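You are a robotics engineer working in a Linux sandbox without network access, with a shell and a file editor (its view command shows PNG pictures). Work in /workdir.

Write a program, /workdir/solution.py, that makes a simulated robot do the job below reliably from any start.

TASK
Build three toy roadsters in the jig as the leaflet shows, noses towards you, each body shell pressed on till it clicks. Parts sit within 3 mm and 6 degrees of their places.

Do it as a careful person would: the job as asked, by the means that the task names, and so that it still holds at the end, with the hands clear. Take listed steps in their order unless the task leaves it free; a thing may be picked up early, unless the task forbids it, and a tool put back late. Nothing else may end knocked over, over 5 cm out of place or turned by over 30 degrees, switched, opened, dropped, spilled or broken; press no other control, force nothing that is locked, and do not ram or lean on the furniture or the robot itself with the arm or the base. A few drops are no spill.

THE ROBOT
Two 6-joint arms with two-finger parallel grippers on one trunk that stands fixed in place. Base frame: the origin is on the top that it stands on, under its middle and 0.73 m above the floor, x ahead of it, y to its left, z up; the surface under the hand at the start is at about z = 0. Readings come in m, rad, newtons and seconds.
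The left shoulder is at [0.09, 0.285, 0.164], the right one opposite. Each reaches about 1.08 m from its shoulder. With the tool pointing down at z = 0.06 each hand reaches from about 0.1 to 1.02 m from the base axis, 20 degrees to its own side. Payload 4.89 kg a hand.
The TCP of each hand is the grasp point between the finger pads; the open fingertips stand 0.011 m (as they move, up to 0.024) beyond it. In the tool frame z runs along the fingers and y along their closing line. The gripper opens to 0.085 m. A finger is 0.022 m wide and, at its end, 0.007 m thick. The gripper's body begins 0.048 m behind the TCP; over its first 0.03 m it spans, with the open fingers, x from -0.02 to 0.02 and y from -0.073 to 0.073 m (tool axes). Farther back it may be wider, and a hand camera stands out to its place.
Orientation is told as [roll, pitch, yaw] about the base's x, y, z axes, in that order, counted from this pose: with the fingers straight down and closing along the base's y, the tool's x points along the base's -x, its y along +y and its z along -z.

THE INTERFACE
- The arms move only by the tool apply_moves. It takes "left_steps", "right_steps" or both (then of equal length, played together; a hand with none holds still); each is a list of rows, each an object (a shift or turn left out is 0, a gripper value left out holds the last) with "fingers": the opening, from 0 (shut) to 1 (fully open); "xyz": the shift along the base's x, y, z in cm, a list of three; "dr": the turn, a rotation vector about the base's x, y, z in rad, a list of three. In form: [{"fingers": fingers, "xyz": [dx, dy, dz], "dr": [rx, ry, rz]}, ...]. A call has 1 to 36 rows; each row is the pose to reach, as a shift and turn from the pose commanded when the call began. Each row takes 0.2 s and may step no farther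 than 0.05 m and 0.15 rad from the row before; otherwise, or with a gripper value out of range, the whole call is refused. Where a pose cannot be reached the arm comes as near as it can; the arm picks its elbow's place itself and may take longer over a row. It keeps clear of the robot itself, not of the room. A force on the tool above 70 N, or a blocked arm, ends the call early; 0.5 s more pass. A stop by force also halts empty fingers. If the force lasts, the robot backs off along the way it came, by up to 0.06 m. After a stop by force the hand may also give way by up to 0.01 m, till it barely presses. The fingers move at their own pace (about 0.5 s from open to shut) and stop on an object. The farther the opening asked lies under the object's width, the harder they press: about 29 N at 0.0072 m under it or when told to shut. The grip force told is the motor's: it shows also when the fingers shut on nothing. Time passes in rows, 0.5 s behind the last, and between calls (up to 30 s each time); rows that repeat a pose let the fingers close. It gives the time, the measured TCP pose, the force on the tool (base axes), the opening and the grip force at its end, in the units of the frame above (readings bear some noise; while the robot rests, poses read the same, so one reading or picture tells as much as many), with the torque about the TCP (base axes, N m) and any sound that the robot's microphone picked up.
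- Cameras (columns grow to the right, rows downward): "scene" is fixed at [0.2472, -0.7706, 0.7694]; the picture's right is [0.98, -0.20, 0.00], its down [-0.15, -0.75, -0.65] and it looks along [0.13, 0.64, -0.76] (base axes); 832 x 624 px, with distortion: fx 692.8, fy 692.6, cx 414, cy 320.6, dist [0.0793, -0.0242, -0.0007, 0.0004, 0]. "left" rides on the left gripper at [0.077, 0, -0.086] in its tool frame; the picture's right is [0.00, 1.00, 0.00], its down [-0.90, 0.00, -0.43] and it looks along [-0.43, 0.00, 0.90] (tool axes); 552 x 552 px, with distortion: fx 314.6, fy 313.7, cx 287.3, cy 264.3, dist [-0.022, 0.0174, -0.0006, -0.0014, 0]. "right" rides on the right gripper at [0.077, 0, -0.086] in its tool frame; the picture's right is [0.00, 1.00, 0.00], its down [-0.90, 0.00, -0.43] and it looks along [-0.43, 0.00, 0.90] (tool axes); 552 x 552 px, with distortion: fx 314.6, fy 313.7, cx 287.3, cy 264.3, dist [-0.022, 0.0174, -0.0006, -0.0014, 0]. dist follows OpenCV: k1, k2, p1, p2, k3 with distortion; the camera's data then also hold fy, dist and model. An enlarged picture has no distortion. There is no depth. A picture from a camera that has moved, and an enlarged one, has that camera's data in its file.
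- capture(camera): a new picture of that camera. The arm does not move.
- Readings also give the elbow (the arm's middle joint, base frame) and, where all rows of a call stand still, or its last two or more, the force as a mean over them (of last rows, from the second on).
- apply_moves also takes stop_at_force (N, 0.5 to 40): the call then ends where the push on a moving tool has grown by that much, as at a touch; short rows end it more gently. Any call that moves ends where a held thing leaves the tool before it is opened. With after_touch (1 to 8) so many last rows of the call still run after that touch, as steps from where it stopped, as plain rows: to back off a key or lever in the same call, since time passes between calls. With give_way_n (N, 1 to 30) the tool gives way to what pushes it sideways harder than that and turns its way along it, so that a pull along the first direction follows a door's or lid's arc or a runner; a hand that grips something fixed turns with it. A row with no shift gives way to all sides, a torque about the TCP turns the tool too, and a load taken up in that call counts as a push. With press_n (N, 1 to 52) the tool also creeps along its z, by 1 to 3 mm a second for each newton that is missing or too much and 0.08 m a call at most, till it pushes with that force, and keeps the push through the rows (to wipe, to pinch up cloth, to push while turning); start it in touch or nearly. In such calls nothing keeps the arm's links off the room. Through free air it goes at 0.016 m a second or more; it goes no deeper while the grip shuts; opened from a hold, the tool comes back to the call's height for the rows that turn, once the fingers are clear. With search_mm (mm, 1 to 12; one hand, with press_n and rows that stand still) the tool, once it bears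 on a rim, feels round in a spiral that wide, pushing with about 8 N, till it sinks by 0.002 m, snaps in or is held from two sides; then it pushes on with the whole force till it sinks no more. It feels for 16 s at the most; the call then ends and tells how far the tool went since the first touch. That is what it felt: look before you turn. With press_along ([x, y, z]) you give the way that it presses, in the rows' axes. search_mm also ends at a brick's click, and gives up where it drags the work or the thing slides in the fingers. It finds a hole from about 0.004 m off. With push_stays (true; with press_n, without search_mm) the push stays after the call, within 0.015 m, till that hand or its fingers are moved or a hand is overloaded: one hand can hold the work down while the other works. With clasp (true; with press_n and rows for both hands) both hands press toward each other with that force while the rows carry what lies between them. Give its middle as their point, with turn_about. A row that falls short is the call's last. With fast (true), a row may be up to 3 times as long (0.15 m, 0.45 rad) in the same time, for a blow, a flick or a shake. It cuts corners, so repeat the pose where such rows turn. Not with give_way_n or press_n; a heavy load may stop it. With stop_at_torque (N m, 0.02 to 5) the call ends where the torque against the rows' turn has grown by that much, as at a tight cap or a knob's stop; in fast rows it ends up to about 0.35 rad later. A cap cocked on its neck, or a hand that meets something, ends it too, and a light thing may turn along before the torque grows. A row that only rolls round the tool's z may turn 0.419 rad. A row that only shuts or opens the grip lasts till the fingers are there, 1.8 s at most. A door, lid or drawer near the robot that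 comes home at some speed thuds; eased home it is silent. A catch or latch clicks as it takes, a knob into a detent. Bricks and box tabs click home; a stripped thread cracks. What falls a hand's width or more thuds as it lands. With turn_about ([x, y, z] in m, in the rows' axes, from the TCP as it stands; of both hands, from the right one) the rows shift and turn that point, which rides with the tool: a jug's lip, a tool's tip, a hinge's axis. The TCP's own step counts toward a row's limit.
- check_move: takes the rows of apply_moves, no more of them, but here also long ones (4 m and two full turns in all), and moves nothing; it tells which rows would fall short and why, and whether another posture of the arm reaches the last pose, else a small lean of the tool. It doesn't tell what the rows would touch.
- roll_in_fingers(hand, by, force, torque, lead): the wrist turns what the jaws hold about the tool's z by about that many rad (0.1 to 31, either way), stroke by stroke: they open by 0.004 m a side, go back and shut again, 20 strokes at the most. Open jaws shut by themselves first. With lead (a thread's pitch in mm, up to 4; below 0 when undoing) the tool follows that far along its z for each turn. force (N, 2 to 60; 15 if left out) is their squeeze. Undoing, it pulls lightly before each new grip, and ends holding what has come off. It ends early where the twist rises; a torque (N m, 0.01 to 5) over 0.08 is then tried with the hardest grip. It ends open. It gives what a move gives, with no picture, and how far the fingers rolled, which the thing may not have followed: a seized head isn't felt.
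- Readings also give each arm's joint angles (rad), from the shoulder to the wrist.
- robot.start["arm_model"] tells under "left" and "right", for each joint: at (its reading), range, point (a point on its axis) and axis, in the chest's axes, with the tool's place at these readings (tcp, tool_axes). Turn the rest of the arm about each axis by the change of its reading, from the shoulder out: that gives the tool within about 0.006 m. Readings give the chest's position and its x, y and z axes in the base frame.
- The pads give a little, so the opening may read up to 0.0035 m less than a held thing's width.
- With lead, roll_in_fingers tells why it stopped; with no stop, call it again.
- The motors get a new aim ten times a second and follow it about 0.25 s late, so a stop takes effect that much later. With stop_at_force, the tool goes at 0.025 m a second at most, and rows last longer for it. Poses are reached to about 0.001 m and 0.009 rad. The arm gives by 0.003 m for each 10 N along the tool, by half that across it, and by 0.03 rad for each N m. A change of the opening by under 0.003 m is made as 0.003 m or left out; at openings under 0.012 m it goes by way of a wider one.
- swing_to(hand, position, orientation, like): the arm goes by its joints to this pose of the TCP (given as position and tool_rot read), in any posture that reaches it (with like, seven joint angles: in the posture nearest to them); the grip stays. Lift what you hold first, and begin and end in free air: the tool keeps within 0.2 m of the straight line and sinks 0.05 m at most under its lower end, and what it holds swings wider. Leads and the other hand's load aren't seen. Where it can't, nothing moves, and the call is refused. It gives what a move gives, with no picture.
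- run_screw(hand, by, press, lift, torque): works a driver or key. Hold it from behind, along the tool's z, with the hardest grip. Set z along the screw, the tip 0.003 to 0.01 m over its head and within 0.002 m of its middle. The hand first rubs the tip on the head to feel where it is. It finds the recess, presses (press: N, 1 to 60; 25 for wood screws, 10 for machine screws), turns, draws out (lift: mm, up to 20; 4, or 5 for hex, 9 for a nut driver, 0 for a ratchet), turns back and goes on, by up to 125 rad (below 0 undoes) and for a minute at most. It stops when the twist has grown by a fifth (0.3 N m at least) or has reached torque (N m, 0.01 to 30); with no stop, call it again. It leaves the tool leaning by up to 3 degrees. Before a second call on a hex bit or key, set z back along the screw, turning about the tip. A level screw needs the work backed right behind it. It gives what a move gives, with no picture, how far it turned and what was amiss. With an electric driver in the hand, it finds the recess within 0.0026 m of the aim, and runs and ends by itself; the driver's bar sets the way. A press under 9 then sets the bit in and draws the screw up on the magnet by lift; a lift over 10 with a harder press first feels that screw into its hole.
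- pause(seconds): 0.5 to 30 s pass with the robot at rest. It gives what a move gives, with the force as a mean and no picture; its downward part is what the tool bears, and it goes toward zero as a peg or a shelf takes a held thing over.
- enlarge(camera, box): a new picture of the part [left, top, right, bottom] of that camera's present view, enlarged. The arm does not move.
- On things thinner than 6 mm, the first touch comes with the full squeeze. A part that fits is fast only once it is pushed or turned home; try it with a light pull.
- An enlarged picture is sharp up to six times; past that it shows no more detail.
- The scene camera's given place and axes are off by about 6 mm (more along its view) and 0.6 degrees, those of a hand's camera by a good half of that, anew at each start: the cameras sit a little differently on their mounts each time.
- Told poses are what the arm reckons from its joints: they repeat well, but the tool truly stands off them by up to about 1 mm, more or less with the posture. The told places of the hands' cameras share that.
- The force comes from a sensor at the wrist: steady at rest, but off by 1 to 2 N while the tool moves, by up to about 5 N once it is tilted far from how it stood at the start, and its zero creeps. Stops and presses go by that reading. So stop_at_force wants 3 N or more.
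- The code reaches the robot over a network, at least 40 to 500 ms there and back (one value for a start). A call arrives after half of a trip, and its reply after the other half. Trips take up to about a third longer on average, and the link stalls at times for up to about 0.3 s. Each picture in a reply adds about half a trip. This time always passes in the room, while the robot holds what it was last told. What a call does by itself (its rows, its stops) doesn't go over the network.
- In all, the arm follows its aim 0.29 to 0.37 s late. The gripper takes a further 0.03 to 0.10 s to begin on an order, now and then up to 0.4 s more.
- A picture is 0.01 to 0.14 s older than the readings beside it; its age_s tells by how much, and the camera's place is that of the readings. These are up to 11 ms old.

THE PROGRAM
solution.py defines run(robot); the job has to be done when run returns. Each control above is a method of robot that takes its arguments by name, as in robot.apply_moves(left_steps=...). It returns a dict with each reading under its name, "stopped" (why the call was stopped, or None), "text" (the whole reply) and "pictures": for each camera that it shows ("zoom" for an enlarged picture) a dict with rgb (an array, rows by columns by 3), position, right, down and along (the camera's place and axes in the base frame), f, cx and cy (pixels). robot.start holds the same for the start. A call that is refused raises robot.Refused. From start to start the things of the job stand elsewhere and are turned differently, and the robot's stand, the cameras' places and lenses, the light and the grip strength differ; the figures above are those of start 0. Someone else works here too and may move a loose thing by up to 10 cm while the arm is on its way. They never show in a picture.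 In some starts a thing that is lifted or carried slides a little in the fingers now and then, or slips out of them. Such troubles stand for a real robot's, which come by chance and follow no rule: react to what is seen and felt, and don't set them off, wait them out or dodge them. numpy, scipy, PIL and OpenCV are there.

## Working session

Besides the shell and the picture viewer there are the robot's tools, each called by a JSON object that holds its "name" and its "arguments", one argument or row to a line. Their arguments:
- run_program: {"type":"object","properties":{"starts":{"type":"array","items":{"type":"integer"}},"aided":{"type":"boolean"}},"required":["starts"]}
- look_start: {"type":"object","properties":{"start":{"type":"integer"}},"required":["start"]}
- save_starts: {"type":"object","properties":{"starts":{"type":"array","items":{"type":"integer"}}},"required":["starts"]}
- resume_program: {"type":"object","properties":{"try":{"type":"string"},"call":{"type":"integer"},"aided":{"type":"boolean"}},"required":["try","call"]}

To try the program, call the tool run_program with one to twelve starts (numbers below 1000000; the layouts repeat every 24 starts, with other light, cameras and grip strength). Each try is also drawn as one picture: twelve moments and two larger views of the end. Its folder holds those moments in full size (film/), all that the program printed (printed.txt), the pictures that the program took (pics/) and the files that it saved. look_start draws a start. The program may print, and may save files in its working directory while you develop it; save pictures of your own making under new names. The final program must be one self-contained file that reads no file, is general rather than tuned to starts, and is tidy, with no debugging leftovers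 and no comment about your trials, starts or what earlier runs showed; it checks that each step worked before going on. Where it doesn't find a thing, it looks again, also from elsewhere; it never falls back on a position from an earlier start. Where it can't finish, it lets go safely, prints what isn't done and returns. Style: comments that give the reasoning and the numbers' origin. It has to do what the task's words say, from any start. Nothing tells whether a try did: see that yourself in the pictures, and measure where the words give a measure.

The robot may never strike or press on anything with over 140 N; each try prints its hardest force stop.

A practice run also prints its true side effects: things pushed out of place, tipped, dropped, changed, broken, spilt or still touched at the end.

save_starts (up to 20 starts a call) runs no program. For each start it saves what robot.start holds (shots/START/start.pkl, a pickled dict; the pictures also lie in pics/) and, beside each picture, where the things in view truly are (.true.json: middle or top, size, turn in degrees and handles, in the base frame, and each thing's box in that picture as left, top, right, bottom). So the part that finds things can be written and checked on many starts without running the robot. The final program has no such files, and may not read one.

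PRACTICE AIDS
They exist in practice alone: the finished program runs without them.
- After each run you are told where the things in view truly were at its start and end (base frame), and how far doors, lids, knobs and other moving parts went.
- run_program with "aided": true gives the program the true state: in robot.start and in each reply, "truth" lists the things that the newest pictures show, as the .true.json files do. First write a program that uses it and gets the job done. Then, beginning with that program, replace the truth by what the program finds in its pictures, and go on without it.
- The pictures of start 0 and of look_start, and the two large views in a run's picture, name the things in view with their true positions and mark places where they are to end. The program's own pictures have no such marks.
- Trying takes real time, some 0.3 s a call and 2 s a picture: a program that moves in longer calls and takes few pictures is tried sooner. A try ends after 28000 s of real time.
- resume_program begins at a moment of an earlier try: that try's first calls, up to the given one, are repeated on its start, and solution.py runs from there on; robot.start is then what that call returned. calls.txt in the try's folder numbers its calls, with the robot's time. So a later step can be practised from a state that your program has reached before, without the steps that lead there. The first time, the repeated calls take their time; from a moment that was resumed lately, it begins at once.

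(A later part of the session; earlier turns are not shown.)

```bash
cd /workdir; ls; ls w w/src runs; wc w/src/*; cat w/build.sh; cat w/dev.py; cat w/sabotage.py; cat w/lg.sh
```

```text
pics
runs
shots
solution.py
start0
w
runs:
003_start7
004_start7
005_start7
006_start9
007_start16
008_start0
008_start16
008_start21
009_start0
009_start16
010_start16
010_start40
011_start1
011_start14
011_start16
011_start2
011_start20
011_start3
012_start16

w:
a.png
b.png
build.sh
dev.py
ed.py
fit2.py
fit3.py
fit4.py
fit5.py
fitshape.py
lg.sh
lib0.py
m0.png
m1.png
m2.png
m3.png
mont.py
off.py
ortho.py
probe.py
sabotage.py
shellp.pkl
src
t1.py
t2.py
t3.py
t4.py
t5.py
t6.py
t7.py
t8.py

w/src:
10_geometry.py
20_models.py
30_vision.py
40_arm.py
50_bench.py
60_finding.py
70_handling.py
  170   820  6679 w/src/10_geometry.py
  193  1322  9082 w/src/20_models.py
  238  1435 11712 w/src/30_vision.py
  217  1320 10940 w/src/40_arm.py
  148   871  6903 w/src/50_bench.py
  217  1485 11070 w/src/60_finding.py
  372  2371 19066 w/src/70_handling.py
 1555  9624 75452 total
#!/bin/bash
cd /workdir
if [ "$1" = final ]; then cat w/src/*.py | grep -v '^ *note(' > solution.py; else cat w/src/*.py w/dev.py "$@" > solution.py; fi
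python3 -c "import solution" && rm -rf __pycache__


import pickle, time
np.set_printoptions(suppress=True, precision=2, linewidth=200)
_LOG = []
_print = print
def say(*a):
    with open('notes.txt', 'a') as f: _print(*a, file=f)
_T0 = time.time()
_STATE = dict(truth=None, clock=0, calls=0)
def six(p):
    return np.concatenate([p[:3, 3] / MM, rotation_vector(p) / DEG])
def _fmt(r):
    if isinstance(r, np.ndarray): return '[' + ' '.join('%.1f' % v for v in r.ravel()) + ']'
    return '%.2f' % r if isinstance(r, float) else str(r)
def note(tag, view, things, *rest):
    n = len(_LOG)
    sup = [round(float(view.support([t], [o for o in things if o is not t])), 2) for t in things[:2]] if view is not None and tag != 'survey' else ''
    tr = ''
    if view is not None and view.truth and things and things[0].kind and tag != 'survey':
        c = [t for t in view.truth if things[0].kind.name in t['name']]
        if c:
            t = min(c, key=lambda t: np.linalg.norm(t['centre'] - things[0].middle))
            tr = f"TRUE {[round(v * 1000) for v in t['centre']]} y{wrap((t['yaw'] + 90) * DEG) / DEG:.0f} t{t.get('tilt')}"
    say(f"[{n} c{_STATE['calls']} {_STATE['clock']:.0f}s] {tag}", sup, *map(_fmt, rest), tr)
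    entry = dict(tag=tag, things=[(t.kind.name if t.kind else 'jig' if t.shape is JIG else 'leaflet', t.pose.copy()) for t in things])
    if view is not None:
        entry.update(f=view.f, centre=view.centre, tool=view.hand.pose, camera=view.camera, gap=view.gap, pic=view.pic, truth=view.truth)
    _LOG.append(entry)
_look = Arm.look
_PICS = [0]
def _look2(self, *a, **k):
    v = _look(self, *a, **k)
    v.gap, v.pic, v.truth = self.gap, _PICS[0], _STATE['truth']
    _PICS[0] += 1
    return v
Arm.look = _look2
class _Robot:
    def __init__(s, r): s.r = r; s.start = r.start; s.Refused = r.Refused
    def __getattr__(s, name):
        def call(**k):
            _STATE['calls'] += 1
            reply = getattr(s.r, name)(**k)
            _STATE['clock'] = reply.get('clock') or _STATE['clock']
            if name == 'enlarge': _STATE['truth'] = reply.get('truth')
            if name == 'check_move' and 'fall short' in reply['text']: say('  check:', reply['text'][:160].replace('\n', ' '))
            return reply
        return call
_run = run
def run(robot):
    try:
        _run(_Robot(robot))
    finally:
        pickle.dump(_LOG, open('log.pkl', 'wb'))
        print(f"END {_STATE['clock']:.0f}s sim, {time.time() - _T0:.0f}s real")


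_follow = Arm.follow
_RNG = []
def _follow2(self, poses, gap=None, **options):
    if not _RNG: _RNG.append(np.random.default_rng(int(self.lens['rgb'].sum())))
    rng = _RNG[0]
    if (self.load and not options and np.linalg.norm((poses[-1] - self.aim)[:2, 3]) > .05 and self.width == self.load.kind.pinches[0].width
            and abs(poses[-1][0, 3] - .282) < .05 and poses[-1][2, 3] > .07 and rng.random() < (.2 if self.load.kind is AXLE else .3)):
        n = min(len(poses), 34)
        k = int(rng.integers(max(3, n - 10), n))
        rows = (poses + [poses[-1]] * 2)[:k + 1]
        steps = self.steps(rows)
        steps[self.name + '_steps'][-1]['fingers'] = (self.width + .012) / .085
        self.read(self.robot.apply_moves(**steps))
        self.aim = self.pose
        note("SABOTAGE", None, [], self.load.kind.name, six(self.pose)[:3])
        return _follow(self, [self.aim] * 3, self.width - .008)
    return _follow(self, poses, gap, **options)
Arm.follow = _follow2
#!/bin/bash
# usage: lg.sh run pattern
grep -E "$2" /workdir/runs/$1/printed.txt | sed 's/np.float64//g; s/  */ /g; s/\[ /[/g; s/stopped in row.*the force on the tool changed.*/STOP/' | cut -c1-${3:-170}
```

```bash
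cd /workdir; cat w/src/10_geometry.py w/src/20_models.py
```

```text
import collections
import functools
import itertools
import operator

import cv2
import numpy as np
from scipy.optimize import least_squares
from scipy.spatial import ConvexHull
from scipy.spatial.transform import Rotation

MM = 1e-3
DEG = np.pi / 180


# ---------------------------------------------------------------- poses (4 x 4 matrices)

def shift(x=0.0, y=0.0, z=0.0):
    pose = np.eye(4)
    pose[:3, 3] = x, y, z
    return pose


def turn(x=0.0, y=0.0, z=0.0):
    """A pure rotation, given as a rotation vector."""
    pose = np.eye(4)
    pose[:3, :3] = cv2.Rodrigues(np.array([x, y, z], float))[0]
    return pose


def inverse(pose):
    return np.linalg.inv(pose)


def apply(pose, points):
    return np.asarray(points) @ pose[:3, :3].T + pose[:3, 3]


def nudge(x):
    """The pose that shifts by x[:3] and turns by x[3:]."""
    return shift(*x[:3]) @ turn(*x[3:])


def rotation_vector(pose):
    return Rotation.from_matrix(pose[:3, :3]).as_rotvec()


def heading(pose):
    """The turn about the vertical, read from the y axis, which a lean about y leaves alone."""
    return np.arctan2(-pose[0, 1], pose[1, 1])


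def tilt(pose):
    """The angle between the pose's z axis and the vertical."""
    return np.arccos(np.clip(pose[2, 2], -1, 1))


def wrap(angle):
    return (angle + np.pi) % (2 * np.pi) - np.pi


def unit(vectors):
    return vectors / (np.linalg.norm(vectors, axis=-1, keepdims=True) + 1e-12)


def grid(half_x, half_y, step):
    """Level shifts that cover a rectangle."""
    xs, ys = (np.arange(-round(half / step), round(half / step) + 1) * step for half in (half_x, half_y))
    return np.array([(x, y, 0.0) for x in xs for y in ys])


def turned(pose, angle):
    """The pose, turned about the vertical through its origin."""
    return shift(*pose[:3, 3]) @ turn(z=angle) @ shift(*-pose[:3, 3]) @ pose


# ---------------------------------------------------------------- shapes

def box(x0, x1, y0, y1, z0, z1):
    return prism("z", z0, z1, [(x0, y0), (x1, y0), (x1, y1), (x0, y1)])


def prism(axis, start, end, profile):
    """A convex profile (in the two other axes) drawn out along an axis."""
    return np.array([np.insert(np.array(profile, float), "xyz".index(axis), level, axis=1)
                     for level in (start, end)])


def circle(a, b, radius, corners=16):
    angles = np.arange(corners) * 2 * np.pi / corners
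    return np.stack([a + radius * np.cos(angles), b + radius * np.sin(angles)], axis=1)


def mirrored(axes, *items):
    """The items together with their mirror images along each of the named axes."""
    items = [np.array(item, float) for item in items]
    for axis in axes:
        items += [item * np.where(np.arange(3) == "xyz".index(axis), -1, 1) for item in items]
    return items


class Shape:
    """A thing as points along its edges, and as convex blocks that hide what is behind them.

    It is built from lofts (stacks of rings with equally many corners, mm) and from lines on its
    surface (corners in mm, and the way the surface faces there).
    """

    def __init__(self, lofts, lines=(), spacing=1.5, skin=0.15):
        edges, self.blocks = [], []
        for rings in lofts:
            edges.append(self._edges_of(rings))
            for pair in zip(rings, rings[1:]):
                planes = ConvexHull(np.concatenate(pair)).equations
                planes = planes[np.unique(planes.round(2), axis=0, return_index=True)[1]]
                # Blocks are a skin smaller than the thing, so they do not hide their own edges.
                self.blocks.append((planes[:, :3], (planes[:, 3] + skin) * MM))
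        for corners, facing in lines:
            edges.append([(a, b, facing, (0, 0, 0)) for a, b in zip(corners, corners[1:])])
        self.edges = np.concatenate(edges)
        a, b = self.edges[:, 0], self.edges[:, 1]
        lengths = np.linalg.norm(b - a, axis=1)
        counts = np.ceil(lengths / spacing).astype(int)
        self.edge_of = index = np.repeat(np.arange(len(a)), counts)
        self.share = np.concatenate([(np.arange(n) + 0.5) / n for n in counts if n])[:, None]
        self.points = (a[index] + self.share * (b - a)[index]) * MM
        self.tangents = unit(b - a)[index]
        self.weights = lengths[index] / counts[index] / spacing
        self.faces = self.edges[index, 2:]
        self.corners = np.concatenate([rings.reshape(-1, 3) for rings in lofts]) * MM
        self.middle = (self.corners.min(0) + self.corners.max(0)) / 2
        self.radius = np.linalg.norm(self.corners - self.middle, axis=1).max()

    @staticmethod
    def _edges_of(rings):
        """Each edge of a loft as its two ends and the normals of the two faces that meet there."""
        following = np.roll(rings, -1, axis=1)
        centres = rings.mean(1)
        sides = unit(np.cross(following[1:] - rings[:-1], rings[1:] - following[:-1]))
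        sides *= np.sign(np.sum(sides * (rings[:-1] - centres[:-1, None])))
        caps = unit(np.cross(rings, following).sum(1)[[0, -1]])
        caps *= np.sign(np.sum(caps * (centres[[0, -1]] - centres[[1, -2]]), axis=1))[:, None]
        caps = np.broadcast_to(caps[:, None], (2,) + rings.shape[1:])
        bands = np.concatenate([caps[:1], sides, caps[1:]])
        around = np.stack([rings, following, bands[:-1], bands[1:]], axis=2)
        along = np.stack([rings[:-1], rings[1:], sides, np.roll(sides, 1, axis=1)], axis=2)
        return np.concatenate([around.reshape(-1, 4, 3), along.reshape(-1, 4, 3)])

    def hides(self, eye, points):
        """For each point, whether a block lies between it and the eye (in the shape's frame)."""
        hidden = np.zeros(len(points), bool)
        for normals, offsets in self.blocks:
            height = points @ normals.T + offsets
            rise = normals @ eye + offsets - height + 1e-12
            crossing = -height / rise
            enters = np.where(rise < 0, crossing, 0.0).max(1)
            leaves = np.where(rise > 0, crossing, 1.0).min(1)
            hidden |= np.maximum(enters, 0.0) < np.minimum(leaves, 1.0)
        return hidden

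    def outline(self, eye, at_most=5000):
        """The indices of the points that the eye sees on a contour or on a surface line."""
        front = np.einsum("nfk,nk->nf", self.faces, eye - self.points) > 0
        index = np.flatnonzero(front[:, 0] != front[:, 1])
        index = index[::len(index) // at_most + 1]
        return index[~self.hides(eye, self.points[index])]

    def distance(self, points):
        """A lower bound of each point's distance from the shape; below zero inside it."""
        return np.min([(points @ normals.T + offsets).max(1) for normals, offsets in self.blocks], 0)


# ---------------------------------------------------------------- the things of the job
# Sizes are in mm, measured on the things. Each frame has x from nose to tail, z up, and its origin
# under the middle (for the axle: in the middle of its rod, which lies along y).

NEST_PITCH = 88     # from one nest of the jig to the next
BOARD_TOP = 6       # the jig's board
NEST_TOP = 14       # the pedestal that a chassis lies on
FLOOR = 2.8         # the chassis's floor, on which axles and tub lie
AXLE_X = 33         # the axle slots, either side of the middle
WHEEL_RADIUS = 9
ROD_RADIUS = 1.2
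RACK_FLOOR = 4      # the bottom of the grooves in the axle rack
HOUSING = 90        # half the width of an arm's base where it overhangs the table


def jig_shape():
    def stop(inner, outer):
        lead_in = np.sign(inner)
        return [(inner, BOARD_TOP), (outer, BOARD_TOP), (outer, 15.8), (inner + lead_in, 15.8),
                (inner, 14.5)]

    nest = [box(-49.9, 49.9, -11.8, 11.8, BOARD_TOP, NEST_TOP),
            prism("y", -10, 10, stop(51.6, 57.5)), prism("y", -10, 10, stop(-53.6, -59.5)),
            *mirrored("y", prism("x", -12, 12, stop(18.5, 23)))]
    screws = [prism("z", BOARD_TOP, 7, circle(x, 126.2, 3.8, 12)) for x in (-50.3, 59.9)]
    return Shape([box(-79.3, 69.4, -134.3, 134.3, 0, BOARD_TOP), *mirrored("y", *screws),
                  *[block + [0, k * NEST_PITCH, 0] for k in (-1, 0, 1) for block in nest]],
                 spacing=2.5)


def chassis_shape():
    plate = [(50.9, -14.7), (50.9, 14.7), (-43.2, 14.7), (-50.9, 8.8), (-50.9, -8.8), (-43.2, -14.7)]
    rib = [(1.8, FLOOR), (6, FLOOR), (6, 9.8), (5.2, 10.8), (3.4, 10.8), (1.8, 8.8)]
    ribs = [prism("y", -12.9, 12.9, [(AXLE_X + side * x, z) for x, z in rib]) for side in (-1, 1)]
    post = prism("z", FLOOR, 13.6, circle(44.5, 0, 3.4, 12))
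    sill = box(-21.9, 21.9, 14.8, 18, 0, 9.7)
    bumper = box(-52.3, -50.4, -6.6, 6.6, FLOOR, 4.8)
    return Shape([prism("z", 0, FLOOR, plate), *mirrored("x", *ribs, post), *mirrored("y", sill),
                  bumper])


def axle_shape():
    wheel = [np.insert(circle(0, 0, radius, 20), 1, y, axis=1)
             for y, radius in ((15.9, 8.2), (16.85, WHEEL_RADIUS), (22.1, WHEEL_RADIUS), (22.9, 8.15))]
    return Shape([*mirrored("y", wheel), prism("y", -15.9, 15.9, circle(0, 0, ROD_RADIUS, 8))])


def tub_shape():
    tab = box(24.4, 38.5, -7, 7, 8.1, 9.6)
    backrest = box(12.1, 16.1, 1.7, 12, 17.7, 25.1)
    dashboard = box(-13.4, -9.8, -12.7, 12.7, 17.7, 20.1)
    return Shape([box(-26.3, 26.3, -14, 14, 0, 8.4), box(-13.8, 16.5, -13.5, 13.5, 8.4, 17.7),
                  *mirrored("x", tab), *mirrored("y", backrest), dashboard])


@functools.cache
def shell_shape(squeeze=1.0):
    """The hollow shell gives in a grip: all of it narrows, by the factor `squeeze`."""
    stations = [  # x, half width, height
        (-56.65, 15.25, 13.8), (-53.85, 17.45, 14.95), (-50.35, 19.4, 16.55), (-43, 21.95, 18.1),
        (-33, 22.25, 19.5), (-18, 21.35, 20.45), (0, 20.95, 20.4), (18, 21.45, 20.8), (33, 22.25, 21.5),
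        (46, 21.9, 20.35), (54.15, 20, 18.85), (56.05, 15.9, 16.1)]
    half = [(1.02, 0), (1, 0.44), (0.97, 0.85), (0.94, 0.92), (0.45, 0.998)]
    section = half + [(0, 1)] + [(-y, z) for y, z in reversed(half)]
    body = np.array([[(x, width * y, height * z) for y, z in section] for x, width, height in stations])
    screen = prism("y", -15.8, 15.8, [(-19.85, 20.3), (-18.35, 20.3), (-15.15, 28.5), (-16.65, 28.2)])
    stripe = [(-56.5, 0, 14.25), (-56.5, 3.05, 14.25), (-50.35, 3.05, 16.9), (-43, 3.05, 18.45),
              (-33, 3.05, 19.8), (-21, 3.05, 20.6)]
    cockpit = [(-15, 14.9, 20.2), (18.45, 14.9, 20.7), (18.45, 0, 21.1)]
    arch = [(x, 22.45, z) for x, z in circle(AXLE_X, 2.15, 10.5)[:9]]
    lines = [(line, (0, 0, 1)) for line in mirrored("y", stripe, cockpit)]
    lines += [(line, (0, np.sign(line[0, 1]), 0)) for line in mirrored("xy", arch)]
    scale = (1, squeeze, 1)
    return Shape([body * scale, screen * scale], [(line * scale, facing) for line, facing in lines],
                 skin=0.5)


def leaflet_shape(margin=0.0):
    """An A3 card that leans back on a prop; the origin is the middle of its front edge."""
    return Shape([prism("y", -210, 210, [(0, 0), (193, 0), (137, 264)])], spacing=8,
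                 skin=0.15 - margin)


def stand_shape():
    """The foot, the clamp and the mast that stand between the two arms, with a little to spare."""
    return Shape([prism("z", 0, 60, circle(0, 0, 60, 12)), box(-130, 65, -35, 35, 0, 120),
                  box(-250, 10, -25, 25, 0, 800)], spacing=50)


def pedestal_shape():
    """The column that an arm turns on."""
    return Shape([prism("z", 0, 25, circle(0, 0, 78)), prism("z", 0, 230, circle(0, 0, 64))],
                 spacing=50)


def housing_shape():
    """The room that an arm's base takes up above its foot; measured by touch."""
    return Shape([box(-HOUSING, HOUSING, -HOUSING, HOUSING, 32, 230)], spacing=50)


def tip_reach(gap):
    """How far the fingertips stand beyond the TCP; measured by touching the table at these gaps."""
    return np.interp(gap / MM, (0, 28, 36, 46, 60, 70, 85), (24.3, 23.8, 23.3, 21.8, 19, 16.2, 11.2)) * MM


@functools.cache
def hand_shape(gap_mm):
    """Pads, finger links and palm in the tool frame, at an opening in whole mm."""
    y, tip = gap_mm / 2, tip_reach(gap_mm * MM) / MM
    pad = box(-11, 11, y, y + 7.5, tip - 38, tip)
    bracket = prism("x", -9, 9, [(y + 7, tip - 12), (y + 12, tip - 18), (y + 16, tip - 38),
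                                 (y + 7, tip - 38)])
    links = prism("x", -20, 20, [(y + 2, tip - 38), (y + 18, tip - 38), (y + 34, tip - 58),
                                 (max(y + 30, 66), -80), (2, -80), (2, -52)])
    return Shape(mirrored("y", pad, bracket, links), spacing=4, skin=-0.8)


class Thing:
    """A shape at a pose in the base frame; a part of a roadster also has its kind."""

    def __init__(self, shape, pose, kind=None):
        self.shape, self.pose, self.kind = shape, pose, kind
        self.merit = 0.0    # how well it matched the picture that it was found in

    @property
    def middle(self):
        return apply(self.pose, self.shape.middle)

    @property
    def corners(self):
        return apply(self.pose, self.shape.corners)

    def at(self, pose):
        return Thing(self.shape, pose, self.kind)

    def distance(self, points):
        return self.shape.distance(apply(inverse(self.pose), points))

    def hides(self, eye, points):
        back = inverse(self.pose)
        return self.shape.hides(apply(back, eye), apply(back, points))


class Pinch:
    """Where a part can be gripped, given in mm and degrees.

    The frame's origin is the point that the fingertips reach, its y the closing line, and the hand
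    comes down its z.
    """

    def __init__(self, width, tips, yaw=0, roll=0):
        self.width = width * MM
        self.frame = shift(*np.multiply(tips, MM)) @ turn(z=yaw * DEG) @ turn(x=roll * DEG)


class Kind:
    """A kind of part, and how it is gripped and put in. Lengths are given in mm."""

    def __init__(self, name, shape, seats, entry, bears, pinches):
        self.name, self.shape = name, shape
        self.seats = [shift(x * MM, 0, z * MM) for x, z in seats]   # on the chassis; its own: the nest
        self.entry = entry * MM     # from this far above its seat, it still touches nothing
        self.bears = bears * MM     # if it bears higher above its seat than this, it is on a rim
        # The first is for putting it in. The others get it out of a tight place, or right it.
        self.pinches = pinches

    def at(self, pose):
        return Thing(self.shape, pose, self)


def from_either_side(width, x, y, z):
    return [Pinch(width, (x, side * y, z), roll=-90 * side) for side in (1, -1)]


JIG, LEAFLET = jig_shape(), leaflet_shape()
# In the first pinch the tips stay over 1 mm clear of what stands beside the part: the jig's side
# stops (chassis), the ridges of the rack (axle), the chassis's sills (tub).
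CHASSIS = Kind("chassis", chassis_shape(), [(0, NEST_TOP)], entry=5, bears=1, pinches=[
    Pinch(36, (0, 0, 3.2)), Pinch(36, (0, 0, 8), roll=180), *from_either_side(10, 0, 6, 5),
    *[Pinch(20.9, (x, 0, 4.5), yaw=90) for x in (37.4, -37.4)]])
AXLE = Kind("wheel axle", axle_shape(), [(x, FLOOR + ROD_RADIUS) for x in (AXLE_X, -AXLE_X)],
            entry=11, bears=3.5, pinches=[
    Pinch(45.8, (0, 0, -4.5)), *from_either_side(18, 0, 13, 0),
    *[Pinch(18, (0, y, -4), yaw=90) for y in (19.4, -19.4)]])
TUB = Kind("seat tub", tub_shape(), [(0, FLOOR)], entry=11, bears=2, pinches=[
    Pinch(27, (0, 0, 9)), Pinch(28, (0, 0, 9), roll=180), *from_either_side(18.5, 1, 3, 9),
    Pinch(30.3, (1.35, 0, 11), yaw=90)])
SHELL = Kind("body shell", shell_shape(), [(0, 2)], entry=29, bears=3.5, pinches=[
    Pinch(43.6, (0, 0, 4)), Pinch(43.6, (0, 0, 13), roll=180), *from_either_side(20.3, 2, 10, 10.2),
    Pinch(37.6, (37.3, 0, 8), yaw=90)])
KINDS = CHASSIS, AXLE, TUB, SHELL   # in the leaflet's order
```

```bash
cd /workdir; cat w/src/30_vision.py w/src/40_arm.py
```

```text
# ---------------------------------------------------------------- seeing
# Things are found by their edges, not by their shade: glare can make the black chassis as bright
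# as the table, and shadow can make the tub as dark.

EDGE_FLOOR = 1.5    # grey levels per pixel; a camera's grain stays below this after smoothing
TILE = 0.12
TABLE_TILES = grid(0.36, 0.72, TILE) + (0.33, 0, 0)
MERIT = operator.attrgetter("merit")


def edge_field(image, blur):
    """Per pixel, the squared colour gradient as a vector at twice its angle.

    Doubling the angle makes dark-to-light and light-to-dark alike, so an edge's strength across a
    given normal is a dot product with `doubled(normal)`.
    """
    image = cv2.GaussianBlur(image, (0, 0), blur)
    gx, gy = (cv2.Sobel(image, -1, dx, 1 - dx, scale=1 / 8) for dx in (1, 0))
    return np.dstack([(gx * gx - gy * gy).mean(2), (2 * gx * gy).mean(2)])


def doubled(normals):
    x, y = normals.T
    return np.stack([x * x - y * y, 2 * x * y], axis=1).astype(np.float32)


def balanced(normals, weights):
    """Weights that sum to 1 and give all directions an equal say.

    A long part's sides match wherever it is along them; its few cross edges must count as much.
    """
    moments = normals.T @ (normals * weights[:, None]) / weights.sum() + 0.02 * np.eye(2)
    weights = weights * np.einsum("ni,ij,nj->n", normals, np.linalg.inv(moments), normals)
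    return weights / weights.sum()


def sample(image, pixels):
    return cv2.remap(image, pixels.astype(np.float32), None, cv2.INTER_LINEAR)


class View:
    """An enlarged (so undistorted) picture from a hand's camera, and where it was taken from."""

    def __init__(self, picture, hand, mount):
        self.rgb = picture["rgb"]
        self.f, self.centre = picture["f"], np.array([picture["cx"], picture["cy"]], np.float32)
        self.hand = hand
        self.camera = hand.pose @ mount
        self.eye = self.camera[:3, 3]
        self.ground = self.eye - self.camera[:3, 2] * self.eye[2] / self.camera[2, 2]
        # The square root lifts the faint edges within dark parts.
        self.image = np.sqrt(self.rgb.astype(np.float32) * 255)
        self.field = edge_field(self.image, 0.9)
        self.explained = []     # pixels on the edges of known things, which sweeps pass over

    def pixels(self, seen):
        """Where points that are given in the camera's frame appear."""
        return self.centre + self.f * seen[..., :2] / np.maximum(seen[..., 2:], 0.01)

    def project(self, points):
        return self.pixels(apply(inverse(self.camera), points))

    def normals(self, points, tangents):
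        along = unit(self.project(points + 1e-4 * tangents) - self.project(points))
        return along[:, ::-1] * [1, -1]

    def scale(self, point):
        """Pixels per metre at that point."""
        return self.f / max((point - self.eye) @ self.camera[:3, 2], 0.05)

    def shows(self, points, screens=()):
        """Which points are within the picture and behind neither the hand nor any of the screens."""
        pixels = self.project(points)
        shown = ((pixels > 3) & (pixels < np.array(self.rgb.shape[1::-1]) - 4)).all(1)
        for screen in (self.hand, *screens):
            shown[shown] = ~screen.hides(self.eye, points[shown])
        return shown

    def outline(self, things, screens=()):
        """Points, tangents and weights of the contours of the things that should be in sight."""
        found = []
        for thing in things:
            shape = thing.shape
            index = shape.outline(apply(inverse(thing.pose), self.eye))
            others = [other for other in (*things, *screens) if other is not thing]
            index = index[self.shows(apply(thing.pose, shape.points[index]), others)]
            found.append((apply(thing.pose, shape.points[index]),
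                          shape.tangents[index] @ thing.pose[:3, :3].T, shape.weights[index]))
        return [np.concatenate(column) for column in zip(*found)]

    def share(self, thing, screens=()):
        """How much of the thing's contour is in sight."""
        whole = thing.shape.outline(apply(inverse(thing.pose), self.eye))
        return len(self.outline([thing], screens)[0]) / max(len(whole), 1)

    def nearest_edges(self, points, tangents, reach):
        """For each contour point: its normal, and the offset (px) and strength of an edge along it."""
        normals = self.normals(points, tangents)
        span = max(3, int(reach * self.scale(points.mean(0))))
        steps = np.arange(-span, span + 1)
        across = sample(self.field, self.project(points)[:, None] + steps[:, None] * normals[:, None])
        profile = np.sqrt(np.maximum(np.einsum("nsk,nk->ns", across, doubled(normals)), 0))
        before, here, after = profile[:, :-2], profile[:, 1:-1], profile[:, 2:]
        peaks = np.where((here > before) & (here >= after) & (here > EDGE_FLOOR), here, 0)
        best = np.arange(len(points)), (peaks * np.exp(-1.5 * (steps[1:-1] / span) ** 2)).argmax(1)
        vertex = 0.5 * (before - after)[best] / np.minimum((before - 2 * here + after)[best], -1e-6)
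        return normals, steps[1:-1][best[1]] + np.clip(vertex, -1, 1), peaks[best]

    def support(self, things, screens=()):
        """The share of the things' contours that lies on an edge of the picture, to 0.3 mm or a pixel."""
        points, tangents, weights = self.outline(things, screens)
        if weights.sum() < 20:
            return 0.0
        normals, offsets, strengths = self.nearest_edges(points, tangents, 0.7 * MM)
        near = np.exp(-0.5 * (offsets / max(0.9, 0.3 * MM * self.scale(points.mean(0)))) ** 2)
        return np.average(near * np.minimum(strengths / (2 * EDGE_FLOOR), 1),
                          weights=balanced(normals, weights))

    def coarse_field(self, point, step):
        """An edge field in which all edges count alike and are about a step wide, and its zoom."""
        size = self.image.shape[1]
        zoom = round(size * min(1.0, 2.5 / (step * self.scale(point)))) / size
        small = cv2.resize(self.image, None, fx=zoom, fy=zoom, interpolation=cv2.INTER_AREA)
        field = edge_field(small, 0.7)
        field /= np.linalg.norm(field, axis=2, keepdims=True) + (3 * EDGE_FLOOR) ** 2
        for pixel in self.explained:
            cv2.circle(field, np.round(pixel * zoom).astype(int).tolist(), 1, (0, 0), -1)
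        return cv2.GaussianBlur(field, (0, 0), 0.7), zoom


def spread(x, y, z, roll, pitch, yaw):
    """How far a pose may be off, in mm and degrees."""
    return np.array([x * MM, y * MM, z * MM, roll * DEG, pitch * DEG, yaw * DEG])


def align(views, things, frame, doubt, reaches, screens=()):
    """The rigid motion that lays the things' contours on the edges in the views.

    `doubt` is the motion's expected size along and about the axes of `frame`. Edges are sought
    within each of the `reaches` (mm) in turn; far ones count less, so clutter does not pull.
    """
    x = np.zeros(6)

    def motion(x):
        return frame @ nudge(x) @ inverse(frame)

    for reach in reaches:
        moved = [thing.at(motion(x) @ thing.pose) for thing in things]
        probes = [motion(x + 1e-5 * axis) @ inverse(motion(x)) for axis in np.eye(6)]
        hessian, gradient = np.diag(doubt ** -2.0), -x / doubt ** 2
        for view in views:
            points, tangents, weights = view.outline(moved, screens)
            if len(points) < 10:
                continue
            normals, offsets, strengths = view.nearest_edges(points, tangents, reach * MM)
            pixels = view.project(points)
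            slopes = np.stack([((view.project(apply(probe, points)) - pixels) * normals).sum(1) / 1e-5
                               for probe in probes], axis=1)
            noise = max(0.6, 0.4 * reach * MM * view.scale(points.mean(0)))
            weights = weights * np.minimum(strengths / (4 * EDGE_FLOOR), 1) / (noise ** 2 + offsets ** 2)
            # Neighbouring points err alike: about six of them are worth one measurement.
            hessian += slopes.T @ (slopes * weights[:, None]) / 6
            gradient += slopes.T @ (weights * offsets) / 6
        x += np.linalg.solve(hessian, gradient)
    return motion(x)


def sweep(view, shape, poses, shifts, step, screens=()):
    """How well the shape matches at each of the poses (rows), moved by each shift (columns)."""
    field, zoom = view.coarse_field(poses[0][:3, 3], step)
    moves = (shifts @ view.camera[:3, :3]).astype(np.float32)[:, None]
    scores = np.zeros((len(poses), len(shifts)))
    for row, pose in zip(scores, poses):
        index = shape.outline(apply(inverse(pose), view.eye), at_most=160)
        for screen in screens:
            index = index[~screen.hides(view.eye, apply(pose, shape.points[index]))]
        if len(index) < 10:
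            continue
        points = apply(pose, shape.points[index])
        normals = view.normals(points, shape.tangents[index] @ pose[:3, :3].T)
        pixels = view.pixels(apply(inverse(view.camera), points).astype(np.float32) + moves)
        weights = balanced(normals, shape.weights[index])[:, None]
        met = sample(field, (pixels + 0.5) * zoom - 0.5)
        row[:] = met.reshape(len(shifts), -1) @ (doubled(normals) * weights).astype(np.float32).ravel()
    return scores


def best_matches(view, shape, poses, shifts, step, count=1, screens=()):
    """The (score, pose) of the best few matches of a sweep that are not the same match again."""
    scores = sweep(view, shape, poses, shifts, step, screens)
    matches = []
    for flat in np.argsort(-scores, axis=None)[:60 * count]:
        row, column = np.unravel_index(flat, scores.shape)
        pose = shift(*shifts[column]) @ poses[row]
        if all(np.linalg.norm(apply(pose - other, shape.corners), axis=1).max() > 3 * step
               for _, other in matches):
            matches.append((scores[row, column], pose))
            if len(matches) == count:
                break
    return matches


def best_fit(view, thing, poses, shifts, step, doubt, screens=(), count=4, frame=None):
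    """The thing where it fits best: the best matches of a sweep, each aligned, judged by support.

    The doubt is given in the thing's own frame, unless there is another.
    """
    fits = []
    for _, pose in best_matches(view, thing.shape, poses, shifts, step, count, screens):
        reaches = np.geomspace(1.5 * step / MM, 0.6, 7)
        motion = align([view], [thing.at(pose)], pose if frame is None else frame, doubt, reaches, screens)
        fit = thing.at(motion @ pose)
        fit.merit = view.support([fit], screens)
        fits.append(fit)
    return max(fits, key=MERIT)


def scan(view, shape, poses, step, screens, count, tiles=TABLE_TILES):
    """Matches of the shape, in any of the poses about the origin, wherever the view shows the tiles.

    Within a tile, the same edges of the shape are its contour.
    """
    field, zoom = view.coarse_field(view.ground, step)
    width = shape.radius / 4 * view.scale(view.ground) * zoom
    busy = cv2.GaussianBlur(np.linalg.norm(field, axis=2), (0, 0), width)
    matches = []
    for centre in tiles:
        shifts = grid(TILE / 2, TILE / 2, step)
        shifts = shifts[view.shows(centre + shifts, screens)]
        if len(shifts):
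            # Bare table has next to no edges, and is not worth the time.
            shifts = shifts[sample(busy, view.project(centre + shifts)[None] * zoom)[0] > 0.06]
        if len(shifts):
            matches += best_matches(view, shape, [shift(*centre) @ pose for pose in poses], shifts,
                                    step, count)
    return sorted(matches, key=lambda match: -match[0])


# ---------------------------------------------------------------- the arms

TOOL_DOWN = np.diag([-1.0, 1.0, -1.0, 1.0])
WIDE_OPEN = 0.085
# Link lengths from robot.start["arm_model"]: upper arm, forearm, the wrist's offset to the side and
# ahead, and wrist to TCP; then the last joint's range, less 0.1 rad.
UPPER_ARM, FOREARM, WRIST_ASIDE, WRIST_AHEAD, TOOL_LENGTH = 0.425, 0.392, 0.134, 0.1, 0.242
ROLL_LIMIT = 2.95
SHOULDER_RADIUS = 0.085     # check_move keeps the wrist (radius 0.06) 0.14 from its middle
# Balls (x, y, z, radius in the tool frame) round palm, camera and wrist; then fingers and knuckles.
BODY_BALLS = np.array([(0, 0, -0.11, 0.045), (0.08, 0, -0.098, 0.035), (0, 0, -0.17, 0.05),
                       (0, 0, -TOOL_LENGTH, 0.06)])
HAND_BALLS = np.array([*BODY_BALLS, (0, 0.03, 0, 0.02), (0, -0.03, 0, 0.02),
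                       (0, 0.047, -0.055, 0.026), (0, -0.047, -0.055, 0.026)])
ROW_SHIFT, ROW_TURN, ROWS_PER_CALL = 0.045, 0.14, 36    # just inside the limits of apply_moves
CARRY_SHIFT = 0.025     # a part is carried at 0.125 m/s

Posture = collections.namedtuple("Posture", "yaw balls shoulder")


class Trouble(Exception):
    """A step did not work, but may do so another time."""


class Impasse(Exception):
    """The job cannot go on."""


def tool_pose(position, yaw=0.0, lean=0.0):
    """Fingers down, turned by yaw and leant about their closing line; lean > 0 lifts the camera."""
    return shift(*position) @ turn(z=yaw) @ turn(y=lean) @ TOOL_DOWN


def backed(pose, distance):
    """The tool, drawn as nearly upward as it can go without a pad moving toward what it straddles."""
    closing = pose[:3, 1]
    return shift(*distance * unit((0, 0, 1) - closing[2] * closing)) @ pose


def difference(pose, origin):
    """The shift and the rotation vector, in base axes, that lead from origin to pose."""
    return np.concatenate([pose[:3, 3] - origin[:3, 3], rotation_vector(pose @ inverse(origin))])


def displaced(pose, change):
    """The inverse of `difference`."""
    return shift(*pose[:3, 3] + change[:3]) @ turn(*change[3:]) @ shift(*-pose[:3, 3]) @ pose


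class Arm:
    """One arm with its gripper and camera."""

    def __init__(self, robot, name):
        self.robot, self.name = robot, name
        self.base = np.add(robot.start["chest position"], robot.start["arm_model"][name]["point"][0])
        self.side = np.sign(self.base[1])
        self.read(robot.start)
        self.aim = self.pose
        self.load = None    # the part in the fingers, with its pose in the tool frame
        self.width = 0.0    # of the load, where it is gripped
        self.clicks = 0     # how many have been heard
        self.lens = robot.start["pictures"][name]
        # The told mount looks 25.5 degrees inwards; the true one is found by `calibrate`.
        self.told_mount = shift(0.077, 0, -0.086) @ turn(y=-25.5 * DEG) @ turn(z=90 * DEG)
        self.mount = self.told_mount
        # Folded beside the stand, with the shoulder turned away from the parts.
        self.rest = tool_pose((-0.05, 0.2 * self.side, 0.38), -1.5 * self.side)

    def read(self, reply):
        self.reply = reply
        self.pose = shift(*reply[self.name + "_position"])
        self.pose[:3, :3] = Rotation.from_euler("xyz", reply[self.name + "_tool_rot"]).as_matrix()
        self.pose = self.pose @ TOOL_DOWN
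        self.gap = reply[self.name + "_finger_gap"]

    @property
    def resting(self):
        return np.allclose(self.pose, self.rest, atol=0.03)

    def carried(self, pose):
        """The load in the base frame, with the tool at that pose."""
        return self.load.at(pose @ self.load.pose)

    def posture(self, pose):
        """The arm at a tool pose, elbow up, or None if out of reach.

        Gives the hand's yaw as the joints wind it, balls round hand and wrist, and the shoulder.
        """
        down = pose[:3, 2]
        wrist = pose[:3, 3] - TOOL_LENGTH * down - self.base
        radius = np.hypot(*wrist[:2])
        if radius < WRIST_ASIDE + 0.02:
            return None
        swing = np.arctan2(wrist[1], wrist[0]) + self.side * np.arcsin(WRIST_ASIDE / radius)
        across = np.array([-np.sin(swing), np.cos(swing), 0.0])
        ahead = unit(np.cross(down, across))
        roll = np.arctan2(np.cross(ahead, pose[:3, 0]) @ down, -ahead @ pose[:3, 0])
        shoulder = -self.side * WRIST_ASIDE * across
        joint = wrist - WRIST_AHEAD * ahead
        stretch = np.linalg.norm(joint - shoulder)
        if abs(roll) > ROLL_LIMIT or stretch > UPPER_ARM + FOREARM - 0.008:
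            return None
        balls = np.vstack([np.column_stack([apply(pose, HAND_BALLS[:, :3]), HAND_BALLS[:, 3]]),
                           (*self.base + joint, 0.06), (*self.base + joint - shoulder, 0.06)])
        yaw = swing + roll + wrap(heading(pose) - swing - roll)
        return Posture(yaw, balls, self.base + shoulder)

    def line(self, start, end, pace=ROW_SHIFT):
        """Rows along a straight line, turning the way round that the last joint allows."""
        ends = [self.posture(pose) for pose in (start, end)]
        yaws = [heading(start), heading(start) + wrap(heading(end) - heading(start))]
        if all(ends):
            yaws = [posture.yaw for posture in ends]
        a, b = (np.concatenate([pose[:3, 3], [yaw], rotation_vector(turn(z=-yaw) @ pose @ TOOL_DOWN)])
                for pose, yaw in zip((start, end), yaws))
        rows = int(max(np.linalg.norm((b - a)[:3]) / pace, np.linalg.norm((b - a)[3:]) / ROW_TURN)) + 1
        return [shift(*x[:3]) @ turn(z=x[3]) @ turn(*x[4:]) @ TOOL_DOWN
                for x in np.linspace(a, b, rows + 1)[1:]]

    def way(self, *stops, pace=None):
        """Rows through the stops; each is held for a row, or the lagging arm would cut the corner."""
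        pace = pace or (CARRY_SHIFT if self.load else ROW_SHIFT)
        rows, start = [], self.aim
        for stop in stops:
            if stop is stops[-1] or not np.allclose(stop, start, atol=1e-3):
                rows += self.line(start, stop, pace) + [stop]
                start = stop
        return rows

    def steps(self, poses, gap=None):
        changes = [difference(pose, self.aim) for pose in poses]
        for before, change in zip(changes, changes[1:]):
            # Past half a turn a rotation vector flips over, which would read as a jump.
            if np.linalg.norm(change[3:] - before[3:]) > np.pi:
                change[3:] -= 2 * np.pi * unit(change[3:])
        fingers = {} if gap is None else {"fingers": float(min(gap / WIDE_OPEN, 1.0))}
        return {self.name + "_steps": [{"xyz": (100 * change[:3]).tolist(), "dr": change[3:].tolist(),
                                        **fingers} for change in changes]}

    def reaches(self, poses):
        """Whether the robot itself finds that it can follow these rows."""
        picked = poses[::-1][::len(poses) // ROWS_PER_CALL + 1][::-1]
        try:
            return "fall short" not in self.robot.check_move(**self.steps(picked))["text"]
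        except self.robot.Refused:
            return False

    def follow(self, poses, gap=None, **options):
        """Play the rows; gives why they were stopped, or None."""
        for first in range(0, len(poses), ROWS_PER_CALL):
            rows = poses[first:first + ROWS_PER_CALL]
            try:
                self.read(self.robot.apply_moves(**self.steps(rows, gap), **options))
            except self.robot.Refused as refusal:
                raise Trouble(f"a move was refused: {refusal}") from refusal
            # Rows count from the commanded pose, which is not told. The arm settles within 0.5 mm
            # and 0.005 rad of it, so only a greater miss shows that the command itself has changed.
            miss = difference(self.pose, rows[-1])
            changed = np.abs(miss) > [0.8 * MM] * 3 + [0.01] * 3
            self.aim = displaced(rows[-1], np.where(changed, miss, 0.2 * miss))
            note("stop", None, [], self.name, self.reply["stopped"], self.gap / MM, six(self.pose @ TOOL_DOWN)) if self.reply["stopped"] and "as much as was asked" not in self.reply["stopped"] else 0
            note("heard", None, [], self.reply["heard"]) if self.reply.get("heard") else 0
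            self.clicks += "snap" in str(self.reply.get("heard"))
            if self.load and ("left the tool" in str(self.reply["stopped"]) or not self.holds):
                lost, self.load = self.load, None
                raise Trouble(f"the {lost.kind.name} slipped out of the fingers")
            if self.reply["stopped"]:
                break
        return self.reply["stopped"]

    def move(self, *stops, gap=None):
        if self.follow(self.way(*stops), gap):
            raise Trouble(f"the {self.name} arm was {self.reply['stopped']}")

    def feel(self, goal, force, pace=2 * MM):
        """Go slowly to the goal; gives whether a touch of that force ended the move."""
        return bool(self.follow(self.way(goal, pace=pace), stop_at_force=force))

    def set_gap(self, gap):
        self.follow([self.aim] * 3, gap)

    @property
    def holds(self):
        """The pads give by up to 3.5 mm; empty fingers go on to the opening asked for."""
        return -5 * MM < self.gap - self.width < 3 * MM

    def grip(self, width):
        """The fingers press their hardest from 7.2 mm under a thing's width."""
        self.width = width
        self.set_gap(width - 8 * MM)

    def release(self, spare=8 * MM):
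        """Open enough to let go but too little to touch a neighbour, and back away."""
        self.load = None
        self.set_gap(max(self.width, self.gap) + spare)
        self.move(backed(self.aim, 0.05))

    def look(self, points=None):
        """A view of the whole picture, or one that is enlarged to just hold the points."""
        size = self.lens["rgb"].shape[0]
        box = [0, 0, size, size]
        if points is not None:
            seen = apply(inverse(self.pose @ self.mount), points)
            pixels = self.lens["f"] * seen[:, :2] / np.maximum(seen[:, 2:], 0.02)
            pixels = np.clip(pixels + (self.lens["cx"], self.lens["cy"]), 0, size)
            # A sixth of the picture is the smallest box that still gains detail.
            side = int(np.clip(np.ptp(pixels, axis=0).max() + 20, size / 6, size))
            corner = np.clip((pixels.min(0) + pixels.max(0) - side) / 2, 0, size - side).astype(int)
            box = [*corner.tolist(), *(corner + side).tolist()]
        picture = self.robot.enlarge(camera=self.name, box=box)["pictures"]["zoom"]
        # The camera's axes are told with more digits than the tool's angles.
        axes = np.column_stack([picture["right"], picture["down"], picture["along"]])
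        tool = self.pose.copy()
        tool[:3, :3] = Rotation.from_matrix(axes @ self.told_mount[:3, :3].T).as_matrix()
        return View(picture, Thing(hand_shape(round(self.gap / MM)), tool), self.mount)
```

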